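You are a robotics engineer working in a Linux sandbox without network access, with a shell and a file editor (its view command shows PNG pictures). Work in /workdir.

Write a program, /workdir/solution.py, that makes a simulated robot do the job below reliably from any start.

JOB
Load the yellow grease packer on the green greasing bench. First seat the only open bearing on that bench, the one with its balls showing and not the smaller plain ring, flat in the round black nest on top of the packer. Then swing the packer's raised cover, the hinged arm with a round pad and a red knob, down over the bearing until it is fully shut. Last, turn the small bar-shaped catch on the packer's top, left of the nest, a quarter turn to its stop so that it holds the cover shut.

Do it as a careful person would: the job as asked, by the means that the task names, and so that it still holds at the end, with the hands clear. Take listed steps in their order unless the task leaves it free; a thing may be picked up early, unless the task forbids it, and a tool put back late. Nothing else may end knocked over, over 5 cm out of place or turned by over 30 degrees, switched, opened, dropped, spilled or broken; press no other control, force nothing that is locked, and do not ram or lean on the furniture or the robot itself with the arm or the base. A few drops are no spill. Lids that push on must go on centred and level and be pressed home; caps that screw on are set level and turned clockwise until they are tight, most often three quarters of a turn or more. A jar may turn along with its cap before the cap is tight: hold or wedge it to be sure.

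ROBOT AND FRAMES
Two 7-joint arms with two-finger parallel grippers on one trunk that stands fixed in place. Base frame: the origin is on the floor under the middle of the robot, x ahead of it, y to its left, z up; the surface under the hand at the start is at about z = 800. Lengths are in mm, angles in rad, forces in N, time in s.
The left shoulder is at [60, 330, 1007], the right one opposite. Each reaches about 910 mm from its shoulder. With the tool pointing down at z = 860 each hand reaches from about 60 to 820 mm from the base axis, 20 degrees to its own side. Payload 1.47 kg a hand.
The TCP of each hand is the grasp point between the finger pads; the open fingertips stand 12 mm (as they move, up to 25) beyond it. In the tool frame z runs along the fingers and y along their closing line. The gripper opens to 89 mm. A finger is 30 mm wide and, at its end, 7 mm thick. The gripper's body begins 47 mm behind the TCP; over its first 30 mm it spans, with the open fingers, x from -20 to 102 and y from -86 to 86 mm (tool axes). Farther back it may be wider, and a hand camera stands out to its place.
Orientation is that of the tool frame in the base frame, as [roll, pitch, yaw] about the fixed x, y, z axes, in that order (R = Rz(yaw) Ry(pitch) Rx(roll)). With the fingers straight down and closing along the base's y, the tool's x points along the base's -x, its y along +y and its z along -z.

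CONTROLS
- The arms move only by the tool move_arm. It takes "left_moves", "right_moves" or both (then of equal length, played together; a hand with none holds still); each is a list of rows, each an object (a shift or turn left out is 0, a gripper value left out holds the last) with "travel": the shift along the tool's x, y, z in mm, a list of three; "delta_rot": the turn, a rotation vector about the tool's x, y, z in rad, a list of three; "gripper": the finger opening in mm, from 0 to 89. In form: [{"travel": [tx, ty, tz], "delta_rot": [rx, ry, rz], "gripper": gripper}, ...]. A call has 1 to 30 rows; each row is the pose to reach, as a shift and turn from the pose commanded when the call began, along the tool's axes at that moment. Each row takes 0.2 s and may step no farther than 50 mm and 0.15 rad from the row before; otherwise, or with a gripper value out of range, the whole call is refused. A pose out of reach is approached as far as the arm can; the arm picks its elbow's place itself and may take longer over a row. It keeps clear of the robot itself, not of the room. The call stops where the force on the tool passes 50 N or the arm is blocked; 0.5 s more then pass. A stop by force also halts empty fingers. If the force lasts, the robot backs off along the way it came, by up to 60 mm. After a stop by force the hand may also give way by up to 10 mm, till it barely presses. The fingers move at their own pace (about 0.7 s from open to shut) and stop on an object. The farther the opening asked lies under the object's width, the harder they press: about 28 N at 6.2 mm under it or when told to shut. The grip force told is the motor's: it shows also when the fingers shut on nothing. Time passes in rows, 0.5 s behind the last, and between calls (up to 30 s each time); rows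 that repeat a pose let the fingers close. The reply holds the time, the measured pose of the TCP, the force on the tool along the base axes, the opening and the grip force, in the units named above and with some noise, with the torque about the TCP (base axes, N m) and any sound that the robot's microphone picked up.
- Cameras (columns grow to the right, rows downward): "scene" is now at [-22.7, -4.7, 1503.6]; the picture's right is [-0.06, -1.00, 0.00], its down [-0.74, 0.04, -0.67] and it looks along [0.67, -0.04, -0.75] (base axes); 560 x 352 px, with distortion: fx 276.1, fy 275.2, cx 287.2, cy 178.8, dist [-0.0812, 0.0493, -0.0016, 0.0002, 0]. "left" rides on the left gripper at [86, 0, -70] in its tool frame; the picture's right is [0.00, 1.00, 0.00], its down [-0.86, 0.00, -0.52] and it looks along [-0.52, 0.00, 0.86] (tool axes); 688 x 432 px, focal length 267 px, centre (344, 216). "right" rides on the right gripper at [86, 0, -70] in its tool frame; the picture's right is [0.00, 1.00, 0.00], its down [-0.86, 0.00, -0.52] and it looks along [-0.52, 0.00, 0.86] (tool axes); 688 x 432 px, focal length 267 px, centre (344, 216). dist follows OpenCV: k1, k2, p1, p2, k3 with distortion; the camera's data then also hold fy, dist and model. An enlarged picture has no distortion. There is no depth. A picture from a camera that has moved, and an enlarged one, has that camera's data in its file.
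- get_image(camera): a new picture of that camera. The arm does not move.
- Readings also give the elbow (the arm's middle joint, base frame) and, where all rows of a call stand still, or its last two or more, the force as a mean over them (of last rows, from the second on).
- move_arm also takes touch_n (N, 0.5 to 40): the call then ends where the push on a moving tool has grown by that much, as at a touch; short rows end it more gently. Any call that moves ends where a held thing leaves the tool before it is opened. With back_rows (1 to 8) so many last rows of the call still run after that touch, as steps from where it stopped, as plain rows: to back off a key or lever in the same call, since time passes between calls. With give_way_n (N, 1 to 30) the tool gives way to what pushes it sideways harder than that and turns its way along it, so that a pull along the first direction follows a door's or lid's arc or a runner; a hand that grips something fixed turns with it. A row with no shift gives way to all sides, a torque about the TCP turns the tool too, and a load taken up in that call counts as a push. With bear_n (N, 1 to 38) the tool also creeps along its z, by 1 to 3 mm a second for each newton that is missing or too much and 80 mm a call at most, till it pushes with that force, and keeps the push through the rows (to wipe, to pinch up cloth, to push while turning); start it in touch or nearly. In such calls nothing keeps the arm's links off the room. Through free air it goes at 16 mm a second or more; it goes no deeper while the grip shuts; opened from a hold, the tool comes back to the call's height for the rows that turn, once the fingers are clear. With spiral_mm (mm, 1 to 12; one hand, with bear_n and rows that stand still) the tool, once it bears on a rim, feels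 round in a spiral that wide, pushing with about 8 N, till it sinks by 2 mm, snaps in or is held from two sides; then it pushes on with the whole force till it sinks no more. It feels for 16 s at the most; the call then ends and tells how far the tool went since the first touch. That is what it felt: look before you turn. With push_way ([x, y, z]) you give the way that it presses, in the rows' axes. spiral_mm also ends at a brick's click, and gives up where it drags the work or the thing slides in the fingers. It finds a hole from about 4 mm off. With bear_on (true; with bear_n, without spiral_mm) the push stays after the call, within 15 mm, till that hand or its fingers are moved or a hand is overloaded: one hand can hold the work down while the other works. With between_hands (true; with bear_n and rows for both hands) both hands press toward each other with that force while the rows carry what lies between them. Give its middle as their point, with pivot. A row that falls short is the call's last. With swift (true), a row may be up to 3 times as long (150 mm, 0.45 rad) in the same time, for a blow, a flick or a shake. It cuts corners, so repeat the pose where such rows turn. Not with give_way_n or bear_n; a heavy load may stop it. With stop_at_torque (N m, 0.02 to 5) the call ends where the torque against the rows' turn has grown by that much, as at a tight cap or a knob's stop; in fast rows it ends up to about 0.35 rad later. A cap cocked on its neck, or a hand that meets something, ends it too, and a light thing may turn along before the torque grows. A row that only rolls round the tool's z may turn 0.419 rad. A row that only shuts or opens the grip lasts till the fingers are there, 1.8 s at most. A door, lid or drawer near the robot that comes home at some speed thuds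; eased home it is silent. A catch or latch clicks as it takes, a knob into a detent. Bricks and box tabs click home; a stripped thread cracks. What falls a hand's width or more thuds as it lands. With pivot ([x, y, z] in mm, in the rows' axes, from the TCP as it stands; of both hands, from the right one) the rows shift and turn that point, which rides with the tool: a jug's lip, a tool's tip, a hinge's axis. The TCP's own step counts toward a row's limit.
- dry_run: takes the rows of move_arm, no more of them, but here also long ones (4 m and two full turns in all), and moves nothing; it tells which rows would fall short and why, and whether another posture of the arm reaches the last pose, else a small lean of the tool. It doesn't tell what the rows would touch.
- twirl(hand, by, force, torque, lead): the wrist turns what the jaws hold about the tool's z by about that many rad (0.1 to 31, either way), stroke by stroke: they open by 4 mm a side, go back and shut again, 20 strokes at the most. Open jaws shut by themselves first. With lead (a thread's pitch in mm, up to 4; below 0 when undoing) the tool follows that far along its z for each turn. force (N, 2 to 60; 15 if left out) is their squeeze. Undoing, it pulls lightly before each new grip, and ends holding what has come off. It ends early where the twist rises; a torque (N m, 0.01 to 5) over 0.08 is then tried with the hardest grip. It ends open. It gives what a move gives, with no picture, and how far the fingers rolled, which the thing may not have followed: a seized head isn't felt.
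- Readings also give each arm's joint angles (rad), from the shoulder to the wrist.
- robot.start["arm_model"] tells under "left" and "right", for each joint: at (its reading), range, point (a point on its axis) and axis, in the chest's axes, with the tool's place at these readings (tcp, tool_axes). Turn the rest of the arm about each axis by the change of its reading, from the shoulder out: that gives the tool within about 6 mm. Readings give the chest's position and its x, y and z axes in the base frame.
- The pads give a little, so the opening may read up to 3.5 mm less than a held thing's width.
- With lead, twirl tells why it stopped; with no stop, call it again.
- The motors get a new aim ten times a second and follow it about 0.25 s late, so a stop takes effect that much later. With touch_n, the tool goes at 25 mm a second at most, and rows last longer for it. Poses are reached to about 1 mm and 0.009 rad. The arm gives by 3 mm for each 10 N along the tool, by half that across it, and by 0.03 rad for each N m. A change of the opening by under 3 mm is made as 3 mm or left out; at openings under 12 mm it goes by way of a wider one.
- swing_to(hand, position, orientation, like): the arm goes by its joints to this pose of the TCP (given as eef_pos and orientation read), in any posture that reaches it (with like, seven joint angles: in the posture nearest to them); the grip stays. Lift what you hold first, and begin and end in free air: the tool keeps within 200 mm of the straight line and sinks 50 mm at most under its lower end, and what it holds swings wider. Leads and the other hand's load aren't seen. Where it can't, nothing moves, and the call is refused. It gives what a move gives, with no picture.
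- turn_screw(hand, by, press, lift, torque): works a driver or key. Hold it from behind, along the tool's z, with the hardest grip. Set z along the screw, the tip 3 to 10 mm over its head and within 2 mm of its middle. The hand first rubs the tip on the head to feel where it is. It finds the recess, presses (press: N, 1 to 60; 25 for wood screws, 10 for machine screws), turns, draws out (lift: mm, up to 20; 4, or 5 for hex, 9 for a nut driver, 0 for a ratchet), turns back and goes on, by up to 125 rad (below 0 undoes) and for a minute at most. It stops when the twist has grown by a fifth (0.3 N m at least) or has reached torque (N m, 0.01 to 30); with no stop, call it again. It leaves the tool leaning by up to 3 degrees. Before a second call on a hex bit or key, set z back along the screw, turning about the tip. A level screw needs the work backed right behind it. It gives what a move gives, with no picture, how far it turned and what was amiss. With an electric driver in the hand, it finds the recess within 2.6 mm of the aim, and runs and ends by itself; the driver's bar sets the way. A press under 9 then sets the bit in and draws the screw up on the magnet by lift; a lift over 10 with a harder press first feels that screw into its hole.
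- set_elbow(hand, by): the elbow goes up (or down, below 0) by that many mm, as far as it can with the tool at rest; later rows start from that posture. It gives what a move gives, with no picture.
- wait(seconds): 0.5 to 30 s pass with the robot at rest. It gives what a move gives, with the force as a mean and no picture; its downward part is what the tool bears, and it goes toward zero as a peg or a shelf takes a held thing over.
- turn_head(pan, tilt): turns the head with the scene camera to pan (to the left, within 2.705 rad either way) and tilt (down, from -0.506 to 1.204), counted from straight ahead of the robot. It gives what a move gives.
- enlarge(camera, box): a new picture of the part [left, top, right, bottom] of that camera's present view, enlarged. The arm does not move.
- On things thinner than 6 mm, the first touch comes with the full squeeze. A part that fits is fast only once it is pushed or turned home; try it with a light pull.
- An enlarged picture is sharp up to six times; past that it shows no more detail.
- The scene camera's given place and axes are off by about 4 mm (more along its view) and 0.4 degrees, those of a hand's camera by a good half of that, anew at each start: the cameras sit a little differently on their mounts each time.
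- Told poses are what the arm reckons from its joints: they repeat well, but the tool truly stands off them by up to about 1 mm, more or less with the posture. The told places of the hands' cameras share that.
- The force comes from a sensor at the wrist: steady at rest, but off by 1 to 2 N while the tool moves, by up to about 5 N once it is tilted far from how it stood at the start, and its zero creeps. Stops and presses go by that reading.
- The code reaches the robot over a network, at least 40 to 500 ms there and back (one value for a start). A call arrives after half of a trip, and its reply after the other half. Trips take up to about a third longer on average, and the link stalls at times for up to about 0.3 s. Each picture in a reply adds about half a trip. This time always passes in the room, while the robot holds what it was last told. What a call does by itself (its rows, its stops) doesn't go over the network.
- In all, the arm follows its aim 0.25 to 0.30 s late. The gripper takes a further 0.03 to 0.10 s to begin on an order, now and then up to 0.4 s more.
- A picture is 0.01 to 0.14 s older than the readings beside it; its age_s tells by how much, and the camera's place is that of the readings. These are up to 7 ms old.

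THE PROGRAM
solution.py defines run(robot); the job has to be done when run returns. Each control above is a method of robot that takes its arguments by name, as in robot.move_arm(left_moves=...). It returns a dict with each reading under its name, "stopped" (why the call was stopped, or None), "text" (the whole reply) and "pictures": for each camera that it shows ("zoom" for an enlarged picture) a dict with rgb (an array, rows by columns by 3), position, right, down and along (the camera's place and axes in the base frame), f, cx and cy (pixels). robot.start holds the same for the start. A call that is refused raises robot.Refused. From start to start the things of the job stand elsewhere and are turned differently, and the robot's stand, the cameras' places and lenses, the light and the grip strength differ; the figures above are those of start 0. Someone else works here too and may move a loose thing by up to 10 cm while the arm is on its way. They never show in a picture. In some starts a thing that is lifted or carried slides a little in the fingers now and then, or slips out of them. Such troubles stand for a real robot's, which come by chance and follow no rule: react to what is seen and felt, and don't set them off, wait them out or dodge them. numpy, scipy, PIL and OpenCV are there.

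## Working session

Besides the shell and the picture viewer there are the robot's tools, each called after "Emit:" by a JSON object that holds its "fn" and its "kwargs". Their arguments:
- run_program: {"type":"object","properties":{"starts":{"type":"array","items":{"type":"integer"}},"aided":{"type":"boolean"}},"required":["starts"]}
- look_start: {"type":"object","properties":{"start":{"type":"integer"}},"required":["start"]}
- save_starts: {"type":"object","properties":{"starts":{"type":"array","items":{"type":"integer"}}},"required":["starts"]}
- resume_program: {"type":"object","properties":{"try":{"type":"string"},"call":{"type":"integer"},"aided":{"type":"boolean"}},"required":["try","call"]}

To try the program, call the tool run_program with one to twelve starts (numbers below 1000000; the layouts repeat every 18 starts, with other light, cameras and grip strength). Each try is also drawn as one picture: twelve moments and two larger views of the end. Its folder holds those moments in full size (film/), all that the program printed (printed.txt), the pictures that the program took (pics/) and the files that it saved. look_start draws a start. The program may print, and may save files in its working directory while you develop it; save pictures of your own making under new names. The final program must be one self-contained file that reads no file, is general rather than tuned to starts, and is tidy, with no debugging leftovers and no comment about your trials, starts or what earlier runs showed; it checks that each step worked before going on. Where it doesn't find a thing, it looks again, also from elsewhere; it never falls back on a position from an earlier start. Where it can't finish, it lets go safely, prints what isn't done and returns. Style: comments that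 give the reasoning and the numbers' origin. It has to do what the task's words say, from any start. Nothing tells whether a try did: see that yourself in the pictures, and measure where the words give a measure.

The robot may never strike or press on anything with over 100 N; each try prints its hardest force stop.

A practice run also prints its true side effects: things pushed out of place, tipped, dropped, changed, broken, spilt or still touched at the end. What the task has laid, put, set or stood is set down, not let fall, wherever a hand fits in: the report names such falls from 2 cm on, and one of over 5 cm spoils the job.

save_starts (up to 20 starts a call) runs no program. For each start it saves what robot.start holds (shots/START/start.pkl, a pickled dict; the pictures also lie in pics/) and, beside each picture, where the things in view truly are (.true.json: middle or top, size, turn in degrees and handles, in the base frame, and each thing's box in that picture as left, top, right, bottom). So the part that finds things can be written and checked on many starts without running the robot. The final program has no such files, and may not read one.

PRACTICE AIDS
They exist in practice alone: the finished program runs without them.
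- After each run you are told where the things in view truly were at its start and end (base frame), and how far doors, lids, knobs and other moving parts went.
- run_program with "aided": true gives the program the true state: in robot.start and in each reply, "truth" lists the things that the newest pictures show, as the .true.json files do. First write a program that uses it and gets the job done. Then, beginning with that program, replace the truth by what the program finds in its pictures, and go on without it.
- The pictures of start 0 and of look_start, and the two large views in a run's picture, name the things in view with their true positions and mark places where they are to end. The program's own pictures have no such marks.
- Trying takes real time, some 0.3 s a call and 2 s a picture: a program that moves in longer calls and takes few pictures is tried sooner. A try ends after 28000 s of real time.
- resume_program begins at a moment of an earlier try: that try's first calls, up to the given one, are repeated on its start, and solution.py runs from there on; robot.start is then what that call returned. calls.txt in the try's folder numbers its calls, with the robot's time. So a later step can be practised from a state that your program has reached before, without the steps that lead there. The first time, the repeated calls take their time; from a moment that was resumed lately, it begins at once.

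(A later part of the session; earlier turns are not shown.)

Emit:
{"fn": "run_program", "kwargs": {"starts": [0,8,3,11], "aided": true}}

```text
start 0: the program ran to its end; ended at 136 s after 91 calls; force stops 0; side effects: dry bearing is still touched; picture: runs/014_start0/film.png
truly, at the start (base frame, mm): open bearing middle [270.0, -2.0, 808.0], turned 67.0 degrees; grease packer nest top [615.0, -25.0, 868.0], turned -90.0 degrees; grease packer clamp middle [741.0, -25.0, 1009.0], turned to 95.0 degrees (shut 0.0, open 95.0); grease packer catch middle [571.0, 28.0, 922.0], turned to 90.0 degrees (shut 0.0, open 90.0); shrink freezer power switch middle [510.0, 240.0, 1000.0], turned to 90.0 degrees (shut 0.0, open 90.0); inner ring middle [370.0, 0.0, 808.0], turned 78.0 degrees; inner ring middle [270.0, -2.0, 808.0], turned to -0.0 degrees (shut 0.0, open 360.0); shrink freezer door middle [528.0, 460.0, 990.0], turned to 0.0 degrees (shut 0.0, open 115.0); grease pump lever middle [640.0, -200.0, 1024.0], turned to -0.0 degrees (shut 0.0, open 50.0)
truly, at the end (base frame, mm): open bearing middle [614.0, -24.0, 885.0], turned -84.0 degrees; grease packer nest top [615.0, -25.0, 868.0], turned -90.0 degrees; grease packer catch middle [571.0, 28.0, 922.0], turned to 90.0 degrees (shut 0.0, open 90.0); inner ring middle [614.0, -24.0, 885.0], turned to 1.4 degrees (shut 0.0, open 360.0); grease cartridge middle [751.0, -150.0, 895.0], turned -90.0 degrees; grease pump lever middle [640.0, -200.0, 1024.0], turned to -0.0 degrees (shut 0.0, open 50.0); inner ring middle [370.0, 0.0, 808.0], turned 78.0 degrees; shrink freezer power switch middle [510.0, 240.0, 1000.0], turned to 90.0 degrees (shut 0.0, open 90.0); ball dispenser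 plunger middle [629.0, -400.0, 918.0], slid to -0.0 (shut 0.0, open 23.0); steel ball middle [670.0, -400.0, 931.0], turned 90.0 degrees; steel ball middle [670.0, -400.0, 945.0], turned 90.0 degrees; steel ball middle [670.0, -400.0, 959.0], turned 90.0 degrees; steel ball middle [670.0, -400.0, 972.0], turned 90.0 degrees; steel ball cup middle [688.0, -392.0, 834.0], turned 90.0 degrees; steel ball middle [670.0, -400.0, 986.0], turned 90.0 degrees; grease rag middle [360.0, -298.0, 801.0], its own corners [[270.0, -232.0, 801.0], [271.0, -233.0, 803.0], [466.0, -272.0, 802.0], [466.0, -269.0, 801.0]], 53% lying open
truly, parts that move: grease packer clamp turns from 0 (shut) to 95 (open) degrees: 95 at the start, 95 to 95 on the way, 95 at the end; grease packer catch turns from 0 (shut) to 90 (open) degrees: 90 at the start, 90 to 90 on the way, 90 at the end; shrink freezer power switch turns from 0 (shut) to 90 (open) degrees: 90 at the start, 90 to 90 on the way, 90 at the end; inner ring turns from 0 (shut) to 360 (open) degrees: -0 at the start, -0 to -0 on the way, -0 at the end; shrink freezer door turns from 0 (shut) to 115 (open) degrees: 0 at the start, 0 to 0 on the way, 0 at the end; grease pump lever turns from 0 (shut) to 50 (open) degrees: -0 at the start, -0 to -0 on the way, -0 at the end; ball dispenser plunger slides from 0 (shut) to 23 (open) mm: -0 at the start, -0 to -0 on the way, -0 at the end; inner ring turns from 0 (shut) to 360 (open) degrees: 0 at the start, 0 to 0 on the way, 0 at the end
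 -60.2 916.9] [-0.0, 2.94] F [-0.2 -0.1  0.2] w 75.8 j3,7 -0.246 -2.684   
   #21 t31.9 l n2 [489.3 -60.1 966.9] [-0.0, 2.94] F [-0.2  0.  -0.3] w 75.8 j3,7 -0.237 -2.672   
> search #21 t32
   #22 t36.1 l n17 [ 269.3  419.1 1180.9] [0.0, -2.24] F [ 0.4  0.2 -0.5] w 75.8 j3,7 -0.394 -2.11   
V #25 bearing [493.6 -76.5 803.7] n [-0.004, -0.005] [0.91] d872 err [  4.6   2.5 -12.3] tilt 180
R ring [-244.7   28.9]
> advance #25 t37
P seat left yaw -0.14 lean 0.00 [-119.4  -51.2   29. ] cpu 0.2
   #26 t42.8 l n18 [494.7 -76.5 918.9] [0.0, 3.0] F [-0.1  0.3 -0.3] w 75.8 j3,7 -0.236 -2.599   
V #27 bearing [487.1 -78.2 814.9] n [-0.021, 0.007] [0.86] d192 err [-1.8  0.7 -1.1] tilt 180
R ring [-244.7   28.9]
   #28 t44.2 l n2 [487.3 -78.3 858.8] [0.0, 3.0] F [-0.2 -0.1  0.3] w 75.8 j3,7 -0.208 -2.594   
V #29 bearing [487.3 -77.6 814.8] n [-0.022, 0.006] [0.89] d143 err [-1.5  1.4 -1.2] tilt 180
   #30 t46.3 l n6 [487.7 -77.3 828.8] [0.0, 3.0] F [ 0.  -0.2  0.2] w 75.8 j3,7 -0.188 -2.613 {'touch_n': 5}  
> pick_up #30 t46
   #31 t48.0 l n3 [487.4 -77.5 828.8] [0.0, 3.0] F [ 0.1 -0.6  0.9] w 60.7 j3,7 -0.188 -2.613   
   #32 t49.3 l n2 [487.3 -76.7 860.4] [-0.0, 3.0] F [ 0.2  0.  -2.2] w 60.7 j3,7 -0.223 -2.609   
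   #33 t50.4 l n1 [488.4 -60.4 860.3] [-0.02, 2.94] F [-0.5  0.2 -1.8] w 60.7 j3,7 -0.211 -2.691   
   #34 t51.6 l n3 [487.9 -60.7 923.9] [-0.02, 2.93] F [-0.1  0.1 -2.1] w 60.7 j3,7 -0.199 -2.683   
   #35 t53.9 l n8 [613.2 -25.6 922.7] [-0.02, 2.93] F [-0.2  0.3 -2.1] w 60.7 j3,7 -0.22 -2.862   
V #36 bearing [613.8 -24.4 908.7] n [0.008, -0.002] [0.89] d122 err [-1.2  0.6 -1.3] tilt 179
X V0 0 OK   lean -0.01 -T-T slid 1.1 F[ 1.1  0.  -2.1] [1.  0.2 8.7] 60.7
X V1 0 OK   lean -0.05 -T-- slid 2.1 F[ 2.3  1.2 -0.9] [ 0.2 -0.5  9.1] 60.7
X V2 0 MISS lean -0.09 -TT slid 5.6 F[0.8 0.4 0.7] [-0.3 -0.2 10.2] 58.8
X V3 0 MISS lean -0.18 -T-T slid 2.4 F[ 6.9 -1.8  0. ] [ 1.2 -0.2  9.9] 58.8
X V0 1 MISS lean -0.21 -TTT slid 2.9 F[-0.2  0.2 -1.9] [-3.3  2.2 17.3] 58.8
X V1 1 OK   lean -0.18 -T-T slid 1.7 F[ 2.  -2.4 -1. ] [ 1.9  0.6 10. ] 58.8
X V2 1 OK   lean -0.21 -TT slid 0.6 F[ 2.  -0.4 -1.7] [0.4 0.4 7.8] 58.8
! advance: the left arm fell short of its goal
> recover #90 t136
> set_down #90 t136
! set_down: there is no free place to set the bearing down
! recover: there is no free place to set the bearing down
Not done: seating the bearing, shutting the cover, checking the cover, turning the catch (there is no free place to set the bearing down).
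END t 136.2

start 8: the program ran to its end; ended at 376 s after 325 calls; force stops 0; side effects: none; picture: runs/014_start8/film.png
truly, at the start (base frame, mm): open bearing middle [378.0, -21.0, 808.0], turned -80.0 degrees; grease packer nest top [615.0, -25.0, 868.0], turned -90.0 degrees; grease packer clamp middle [741.0, -25.0, 1009.0], turned to 95.0 degrees (shut 0.0, open 95.0); grease packer catch middle [571.0, 28.0, 922.0], turned to 90.0 degrees (shut 0.0, open 90.0); shrink freezer power switch middle [510.0, 240.0, 1000.0], turned to 90.0 degrees (shut 0.0, open 90.0); grease pump lever middle [640.0, -200.0, 1024.0], turned to -0.0 degrees (shut 0.0, open 50.0); inner ring middle [370.0, 242.0, 808.0], turned 78.0 degrees; inner ring middle [378.0, -21.0, 808.0], turned to 0.0 degrees (shut 0.0, open 360.0); shrink freezer door middle [528.0, 460.0, 990.0], turned to 0.0 degrees (shut 0.0, open 115.0); grease rag middle [360.0, -298.0, 801.0], its own corners [[270.0, -232.0, 801.0], [271.0, -233.0, 803.0], [466.0, -272.0, 802.0], [466.0, -269.0, 801.0]], 53% lying open
truly, at the end (base frame, mm): open bearing middle [616.0, -24.0, 876.0], turned -84.0 degrees; grease packer nest top [615.0, -25.0, 868.0], turned -90.0 degrees; grease packer clamp middle [741.0, -25.0, 1009.0], turned to 95.0 degrees (shut 0.0, open 95.0); grease packer catch middle [571.0, 28.0, 922.0], turned to 90.0 degrees (shut 0.0, open 90.0); shrink freezer door middle [528.0, 460.0, 990.0], turned to 0.0 degrees (shut 0.0, open 115.0); shrink freezer power switch middle [510.0, 240.0, 1000.0], turned to 90.0 degrees (shut 0.0, open 90.0); grease rag middle [360.0, -298.0, 801.0], its own corners [[270.0, -232.0, 801.0], [271.0, -233.0, 803.0], [466.0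, -272.0, 802.0], [466.0, -269.0, 801.0]], 53% lying open; inner ring middle [370.0, 242.0, 808.0], turned 78.0 degrees; steel ball middle [670.0, -400.0, 1028.0], turned 90.0 degrees; steel ball middle [670.0, -400.0, 1014.0], turned 90.0 degrees; steel ball middle [670.0, -400.0, 1000.0], turned 90.0 degrees; steel ball middle [670.0, -400.0, 986.0], turned 90.0 degrees; ball dispenser plunger middle [629.0, -400.0, 918.0], slid to -0.0 (shut 0.0, open 23.0)
truly, parts that move: grease packer clamp turns from 0 (shut) to 95 (open) degrees: 95 at the start, 95 to 95 on the way, 95 at the end; grease packer catch turns from 0 (shut) to 90 (open) degrees: 90 at the start, 90 to 90 on the way, 90 at the end; shrink freezer power switch turns from 0 (shut) to 90 (open) degrees: 90 at the start, 90 to 90 on the way, 90 at the end; grease pump lever turns from 0 (shut) to 50 (open) degrees: -0 at the start, -0 to -0 on the way, -0 at the end; inner ring turns from 0 (shut) to 360 (open) degrees: 0 at the start, 0 to 0 on the way, 0 at the end; shrink freezer door turns from 0 (shut) to 115 (open) degrees: 0 at the start, 0 to 0 on the way, 0 at the end; ball dispenser plunger slides from 0 (shut) to 23 (open) mm: -0 at the start, -0 to -0 on the way, -0 at the end; inner ring turns from 0 (shut) to 360 (open) degrees: 0 at the start, -0.8 to 0.1 on the way, 0.1 at the end
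.6] [-0.01, 2.93] F [ 0.   0.2 -2.1] w 59.2 j3,7 -0.531 -2.51   
   #20 t30.2 r n3 [489.3 -61.1 922.3] [-0.01, 2.92] F [-0.1 -0.1 -1.8] w 59.2 j3,7 -0.538 -2.45   
   #21 t32.6 r n8 [614.3 -26.  923.4] [-0.0, 2.93] F [-0.2  0.  -2.1] w 59.2 j3,7 -0.485 -2.595   
V #22 bearing [613.8 -26.9 911. ] n [-0.013, -0.01] [0.85] d120 err [-0.1 -0.8  1. ] tilt 1
X V0 0 OK   lean -0.02 -T-T slid 1.7 F[ 1.1 -0.5 -1.3] [0.9 0.  8.1] 59.2
! advance: the bearing slipped out of the fingers
> recover #31 t47
> search #33 t50
R ring [-237.5  270. ]
> advance #37 t56
P seat right yaw -0.15 lean 0.00 [  7.2   3.  102.9] cpu 0.4
R ring [105.5  81.8]
> pick_up #42 t66
! advance: the bearing is not to be seen in the fingers
> recover #49 t80
> set_down #49 t80
> search #56 t94
R ring [-237.5  270. ]
> advance #60 t99
P seat right yaw -0.15 lean 0.00 [-219.5    3.1   29. ] cpu 0.1
R ring [-237.5  270. ]
> pick_up #65 t108
X V0 0 OK   lean -0.02 -T-T slid 1.7 F[ 3.2 -0.6 -2. ] [ 1.3 -0.7  7.9] 59.2
X V1 0 OK   lean -0.04 -T-- slid 2.8 F[ 3.4 -1.3 -1. ] [ 0.9 -0.2  8.4] 59.2
X V2 0 OK   lean -0.04 -T- slid 4.6 F[-1.  -3.   6.7] [ 1.1 -0.1  8.2] 59.2
X V3 0 OK   lean -0.05 -T-T slid 2.8 F[ 7.3 -0.8 -1.4] [ 0.5 -0.6  8.2] 58.9
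X V0 1 OK   lean -0.05 -T-T slid 1.5 F[ 2.1 -2.6 -1. ] [2.  0.7 8.1] 58.9
X V1 1 OK   lean -0.06 -T-- slid 3.7 F[ 3.2 -0.6 -1.1] [0.7 0.1 7.9] 58.9
! advance: the bearing slipped out of the fingers
> recover #123 t204
> search #125 t207
! search: the open bearing is not to be seen
> recover #145 t225
> search #145 t225
! search: the open bearing is not to be seen
> recover #163 t240
> search #163 t240
! search: the open bearing is not to be seen
> recover #181 t255
> search #181 t255
! search: the open bearing is not to be seen
> recover #199 t270
> search #199 t270
! search: the open bearing is not to be seen
> recover #217 t284
> search #217 t284
! search: the open bearing is not to be seen
> recover #235 t299
> search #235 t299
! search: the open bearing is not to be seen
> recover #253 t314
> search #253 t314
! search: the open bearing is not to be seen
> recover #271 t328
> search #271 t328
! search: the open bearing is not to be seen
> recover #289 t344
> search #289 t344
! search: the open bearing is not to be seen
> recover #307 t358
> search #307 t358
! search: the open bearing is not to be seen
> recover #325 t373
Not done: seating the bearing, shutting the cover, checking the cover, turning the catch (the open bearing is not to be seen).
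END t 372.7

start 3: the program ran to its end; ended at 232 s after 146 calls; force stops 0; side effects: dry bearing is still touched; picture: runs/014_start3/film.png
truly, at the start (base frame, mm): open bearing middle [301.0, -9.0, 808.0], turned 29.0 degrees; grease packer nest top [615.0, -75.0, 868.0], turned -90.0 degrees; grease packer clamp middle [741.0, -75.0, 1009.0], turned to 95.0 degrees (shut 0.0, open 95.0); grease packer catch middle [571.0, -22.0, 922.0], turned to 90.0 degrees (shut 0.0, open 90.0); shrink freezer power switch middle [510.0, 190.0, 1000.0], turned to 90.0 degrees (shut 0.0, open 90.0); shrink freezer door middle [528.0, 410.0, 990.0], turned to 0.0 degrees (shut 0.0, open 115.0); grease pump lever middle [640.0, -250.0, 1024.0], turned to -0.0 degrees (shut 0.0, open 50.0)
truly, at the end (base frame, mm): open bearing middle [615.0, -75.0, 896.0], turned 23.0 degrees; grease packer nest top [615.0, -75.0, 868.0], turned -90.0 degrees; grease packer clamp middle [741.0, -75.0, 1009.0], turned to 95.0 degrees (shut 0.0, open 95.0); grease packer catch middle [571.0, -22.0, 922.0], turned to 90.0 degrees (shut 0.0, open 90.0); inner ring middle [615.0, -75.0, 896.0], turned to 0.1 degrees (shut 0.0, open 360.0); grease cartridge middle [751.0, -200.0, 895.0], turned -90.0 degrees; grease pump lever middle [640.0, -250.0, 1024.0], turned to -0.0 degrees (shut 0.0, open 50.0); shrink freezer power switch middle [510.0, 190.0, 1000.0], turned to 90.0 degrees (shut 0.0, open 90.0); shrink freezer door middle [528.0, 410.0, 990.0], turned to 0.0 degrees (shut 0.0, open 115.0); ball dispenser plunger middle [629.0, -450.0, 918.0], slid to -0.0 (shut 0.0, open 23.0); steel ball middle [670.0, -450.0, 931.0], turned 90.0 degrees;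 steel ball middle [670.0, -450.0, 945.0], turned 90.0 degrees; steel ball middle [670.0, -450.0, 959.0], turned 90.0 degrees; inner ring middle [370.0, 193.0, 808.0], turned 78.0 degrees; steel ball middle [670.0, -450.0, 972.0], turned 90.0 degrees; steel ball cup middle [688.0, -442.0, 834.0], turned 90.0 degrees
truly, parts that move: grease packer clamp turns from 0 (shut) to 95 (open) degrees: 95 at the start, 95 to 95 on the way, 95 at the end; grease packer catch turns from 0 (shut) to 90 (open) degrees: 90 at the start, 90 to 90 on the way, 90 at the end; shrink freezer power switch turns from 0 (shut) to 90 (open) degrees: 90 at the start, 90 to 90 on the way, 90 at the end; shrink freezer door turns from 0 (shut) to 115 (open) degrees: 0 at the start, 0 to 0 on the way, 0 at the end; grease pump lever turns from 0 (shut) to 50 (open) degrees: -0 at the start, -0 to -0 on the way, -0 at the end; ball dispenser plunger slides from 0 (shut) to 23 (open) mm: -0 at the start, -0 to -0 on the way, -0 at the end; inner ring turns from 0 (shut) to 360 (open) degrees: 0 at the start, 0 to 0 on the way, 0 at the end; inner ring turns from 0 (shut) to 360 (open) degrees: 0 at the start, 0 to 0.1 on the way, 0.1 at the end
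_nest [615.9 -74.9 880. ] yaw -0.06 [0.69, 1.0] err [0.9 0.1 4. ]
> advance #11 t15
P seat right yaw -0.15 lean 0.00 [-305.8   65.    29. ] cpu 0.1
   #12 t19.4 r n16 [309.5 -10.8 919.7] [0.0, 2.99] F [ 0.3 -0.2 -0.1] w 76.0 j3,7 -0.129 -2.061   
V #13 bearing [302.4  -8.6 819.7] n [-0.036, -0.008] [0.88] d189 err [1.6 0.5 3.7] tilt 0
R ring [-236.7  268. ]
   #14 t20.9 r n2 [302.3  -8.6 862.2] [-0.0, 2.99] F [ 0.2  0.1 -0.1] w 76.0 j3,7 -0.119 -2.063   
V #15 bearing [302.1  -9.  820.6] n [-0.009, -0.01] [0.92] d143 err [1.2 0.1 4.6] tilt 0
   #16 t23.4 r n7 [302.1  -8.8 829.4] [-0.0, 2.99] F [ 0.2 -0.1  0. ] w 76.0 j3,7 -0.113 -2.072 {'touch_n': 5}  
> pick_up #16 t23
   #17 t25.1 r n3 [302.1  -8.8 829.5] [-0.0, 2.99] F [0.4 0.4 0.1] w 59.3 j3,7 -0.113 -2.072   
   #18 t26.2 r n2 [301.8  -9.4 861.4] [-0.0, 2.99] F [ 0.2 -0.2 -2.1] w 59.3 j3,7 -0.108 -2.063   
   #19 t28.8 r n9 [ 491.3 -109.1  856.3] [-0.01, 2.92] F [ 0.1  0.  -1.9] w 59.3 j3,7 -0.286 -2.513   
   #20 t30.1 r n3 [ 490.5 -110.6  918.2] [-0.01, 2.91] F [ 0.  -0.1 -2. ] w 59.3 j3,7 -0.283 -2.48   
   #21 t32.5 r n8 [616.1 -73.7 924.1] [-0.0, 2.92] F [ 0.2 -0.1 -1.8] w 59.3 j3,7 -0.325 -2.602   
V #22 bearing [617.1 -74.2 913.4] n [-0.024, -0.005] [0.86] d120 err [ 2.3 -0.2  3.4] tilt 0
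X V0 0 OK   lean -0.03 -T-T slid 2.6 F[ 1.3 -0.3 -1.6] [ 0.5 -0.9  7.7] 59.3
X V1 0 OK   lean -0.06 -T-- slid 2.9 F[ 3.1 -1.2 -2.5] [ 0.8 -0.2  8.4] 59.3
X V2 0 OK   lean -0.06 -T- slid 4.1 F[ 1.7 -2.6  4. ] [ 1.  -1.1  7.7] 59.3
X V3 0 OK   lean -0.06 -T-- slid 3.1 F[ 6.  -1.4 -1.3] [ 0.8 -1.   8. ] 59.3
X V0 1 OK   lean -0.07 -T-T slid 0.9 F[ 1.7 -3.4 -1.3] [2.  0.3 7.6] 59.3
X V1 1 MISS lean -0.09 -T-T slid 1.7 F[-1.3 -0.2  3.6] [ 0.7  2.3 16.1] 58.7
X V2 1 OK   lean -0.06 -T- slid 4.2 F[-0.4 -4.7  5.7] [ 1.3 -0.1  8. ] 58.7
X V3 1 OK   lean -0.07 -T-- slid 3.2 F[ 6.6 -1.8 -1.9] [ 1.1 -0.4  8.1] 58.7
X V0 -1 MISS lean -0.07 -TTT slid 2.3 F[ 0.  -0.1  0.6] [-0.6 -1.  15.5] 58.7
X V1 -1 OK   lean -0.07 -T-- slid 3.9 F[ 6.3  1.1 -1.9] [ 0.6 -1.5  8. ] 58.7
X V2 -1 OK   lean -0.07 -T- slid 4.0 F[ 2.5 -0.5  3.3] [ 0.9 -1.1  8.2] 58.7
X V3 -1 OK   lean -0.08 -T-- slid 2.9 F[ 7.2  0.  -1.9] [ 0.7 -1.2  8.1] 58.7
X V0 0 OK   lean -0.08 -T-T slid 2.9 F[ 3.2 -0.4 -1.8] [ 0.6 -0.7  7.8] 58.7
X V1 0 OK   lean -0.12 -T-- slid 2.4 F[ 3.2 -1.1 -2.3] [ 0.9 -0.6  9.3] 58.7
X V2 0 OK   lean -0.10 -T- slid 4.9 F[ 1.  -2.3  5.2] [ 0.5 -1.3  8.7] 58.7
X V3 0 OK   lean -0.10 -T-T slid 3.2 F[ 6.3 -1.6 -2.2] [ 0.8 -0.4  8.4] 58.7

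start 11: the program ran to its end; ended at 127 s after 85 calls; force stops 0; side effects: dry bearing is still touched; picture: runs/014_start11/film.png
truly, at the start (base frame, mm): open bearing middle [446.0, 18.0, 808.0], turned 82.0 degrees; grease packer nest top [615.0, 25.0, 868.0], turned -90.0 degrees; grease packer clamp middle [741.0, 25.0, 1009.0], turned to 95.0 degrees (shut 0.0, open 95.0); grease packer catch middle [571.0, 78.0, 922.0], turned to 90.0 degrees (shut 0.0, open 90.0); shrink freezer power switch middle [510.0, 290.0, 1000.0], turned to 90.0 degrees (shut 0.0, open 90.0); grease pump lever middle [640.0, -150.0, 1024.0], turned to -0.0 degrees (shut 0.0, open 50.0)
truly, at the end (base frame, mm): open bearing middle [612.0, 27.0, 893.0], turned 95.0 degrees; grease packer nest top [615.0, 25.0, 868.0], turned -90.0 degrees; grease packer catch middle [571.0, 78.0, 922.0], turned to 90.0 degrees (shut 0.0, open 90.0); inner ring middle [612.0, 27.0, 893.0], turned to 0.2 degrees (shut 0.0, open 360.0); grease cartridge middle [751.0, -100.0, 895.0], turned -90.0 degrees; grease pump lever middle [640.0, -150.0, 1024.0], turned to -0.0 degrees (shut 0.0, open 50.0); shrink freezer power switch middle [510.0, 290.0, 1000.0], turned to 90.0 degrees (shut 0.0, open 90.0); inner ring middle [325.0, 190.0, 808.0], turned 78.0 degrees; ball dispenser plunger middle [629.0, -350.0, 918.0], slid to -0.0 (shut 0.0, open 23.0); steel ball middle [670.0, -350.0, 931.0], turned 90.0 degrees; steel ball middle [670.0, -350.0, 945.0], turned 90.0 degrees; steel ball middle [670.0, -350.0, 959.0], turned 90.0 degrees; steel ball middle [670.0, -350.0, 972.0], turned 90.0 degrees; steel ball cup middle [688.0, -342.0, 834.0], turned 90.0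 degrees; steel ball middle [670.0, -350.0, 986.0], turned 90.0 degrees; steel ball middle [670.0, -350.0, 1000.0], turned 90.0 degrees
truly, parts that move: grease packer clamp turns from 0 (shut) to 95 (open) degrees: 95 at the start, 95 to 95 on the way, 95 at the end; grease packer catch turns from 0 (shut) to 90 (open) degrees: 90 at the start, 90 to 90 on the way, 90 at the end; shrink freezer power switch turns from 0 (shut) to 90 (open) degrees: 90 at the start, 90 to 90 on the way, 90 at the end; grease pump lever turns from 0 (shut) to 50 (open) degrees: -0 at the start, -0 to -0 on the way, -0 at the end; shrink freezer door turns from 0 (shut) to 115 (open) degrees: 0 at the start, 0 to 0 on the way, 0 at the end; inner ring turns from 0 (shut) to 360 (open) degrees: 0 at the start, 0 to 0 on the way, 0 at the end; ball dispenser plunger slides from 0 (shut) to 23 (open) mm: -0 at the start, -0 to -0 on the way, -0 at the end; ball dispenser reset button slides from 0 (shut) to 4 (open) mm: -0 at the start, -0 to -0 on the way, -0 at the end
0.91] d835 err [ 5.4  5.8 -0.2] tilt 0
R ring [-290.6  169.4]
> measure_nest #7 t8
   #8 t13.0 l n16 [569.1   3.8 995.1] [-0.01, 2.92] F [ 0.  -0.1  0.1] w 76.0 j3,7 -0.583 -2.957   
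   #10 t14.9 l n5 [615.3  25.8 934.2] [0.0, 2.92] F [-0.4 -0.3  0.2] w 76.0 j3,7 -0.564 -3.054   
N measure_nest [614.1  26.7 877.8] yaw -0.11 [0.94, 1.0] err [-0.9  1.7  1.8]
> advance #11 t15
P seat left yaw -0.15 lean 0.00 [-162.8   -3.2   29. ] cpu 0.1
   #12 t20.2 l n17 [451.9  22.9 919.1] [0.0, 2.99] F [0.  0.  0.1] w 76.0 j3,7 -0.644 -2.712   
V #13 bearing [445.1  19.3 817.1] n [-0.019, 0.002] [0.87] d190 err [-0.8  1.3  1.1] tilt 0
R ring [-290.6  169.4]
   #14 t21.5 l n2 [444.9  19.8 860.5] [0.0, 2.99] F [0.5 0.1 0.6] w 76.0 j3,7 -0.593 -2.749   
V #15 bearing [445.2  19.6 817.1] n [-0.01, 0.005] [0.9] d142 err [-0.7  1.5  1.1] tilt 0
   #16 t24.0 l n7 [444.7  19.3 828.5] [-0.0, 2.99] F [0.  0.  0.2] w 76.0 j3,7 -0.555 -2.793 {'touch_n': 5}  
> pick_up #16 t24
   #17 t25.4 l n3 [444.8  19.3 828.6] [0.0, 2.99] F [ 0.  -0.2  0.4] w 62.0 j3,7 -0.555 -2.793   
   #18 t26.7 l n2 [444.9  19.6 860.6] [-0.0, 2.99] F [ 0.   0.1 -1.9] w 62.0 j3,7 -0.614 -2.765   
   #19 t28.1 l n3 [488.8  -8.9 856.6] [-0.01, 2.92] F [ 0.1  0.4 -1.7] w 62.0 j3,7 -0.546 -2.889   
   #20 t29.5 l n3 [488.6  -7.7 922. ] [-0.01, 2.92] F [ 0.1  0.  -1.9] w 61.6 j3,7 -0.599 -2.847   
   #21 t31.8 l n8 [614.1  26.6 923. ] [-0.01, 2.92] F [-0.2 -0.2 -2. ] w 61.6 j3,7 -0.552 -3.056   
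V #22 bearing [615.1  27.2 909.8] n [0.002, 0.0] [0.89] d121 err [0.1 1.2 0.8] tilt 1
X V0 0 OK   lean -0.01 -T-T slid 3.6 F[ 2.4 -0.3 -2.1] [0.1 0.4 7.1] 61.6
X V1 0 OK   lean -0.02 -T-- slid 4.0 F[ 2.  -0.6 -0.8] [0.4 0.8 7.2] 61.6
X V2 0 OK   lean -0.04 -T- slid 4.4 F[4.3 0.5 2.3] [0.3 0.5 7.4] 61.6
X V3 0 MISS lean -0.05 TT-T slid 3.3 F[ 6.1 -1.3  1. ] [-1.6  0.6 12.7] 58.8
X V0 1 OK   lean -0.21 -T-- slid 1.5 F[ 2.7 -2.4 -2.8] [1.7 0.3 7. ] 58.8
X V1 1 MISS lean -0.22 -T-T slid 2.6 F[-0.3  0.1  0.9] [ 0.1  1.3 14.5] 58.8
X V2 1 MISS lean -0.24 -TT slid 3.4 F[ 0.8 -0.5 -2.1] [ 1.4  0.4 14.4] 58.8
X V3 1 MISS lean -0.24 -T-- slid 3.5 F[ 7.5 -1.7  2.6] [ 1.5 -0.3 13.4] 58.8
! advance: the left arm fell short of its goal
> recover #84 t126
> set_down #84 t126
! set_down: there is no free place to set the bearing down
! recover: there is no free place to set the bearing down
Not done: seating the bearing, shutting the cover, checking the cover, turning the catch (there is no free place to set the bearing down).
END t 126.4
```

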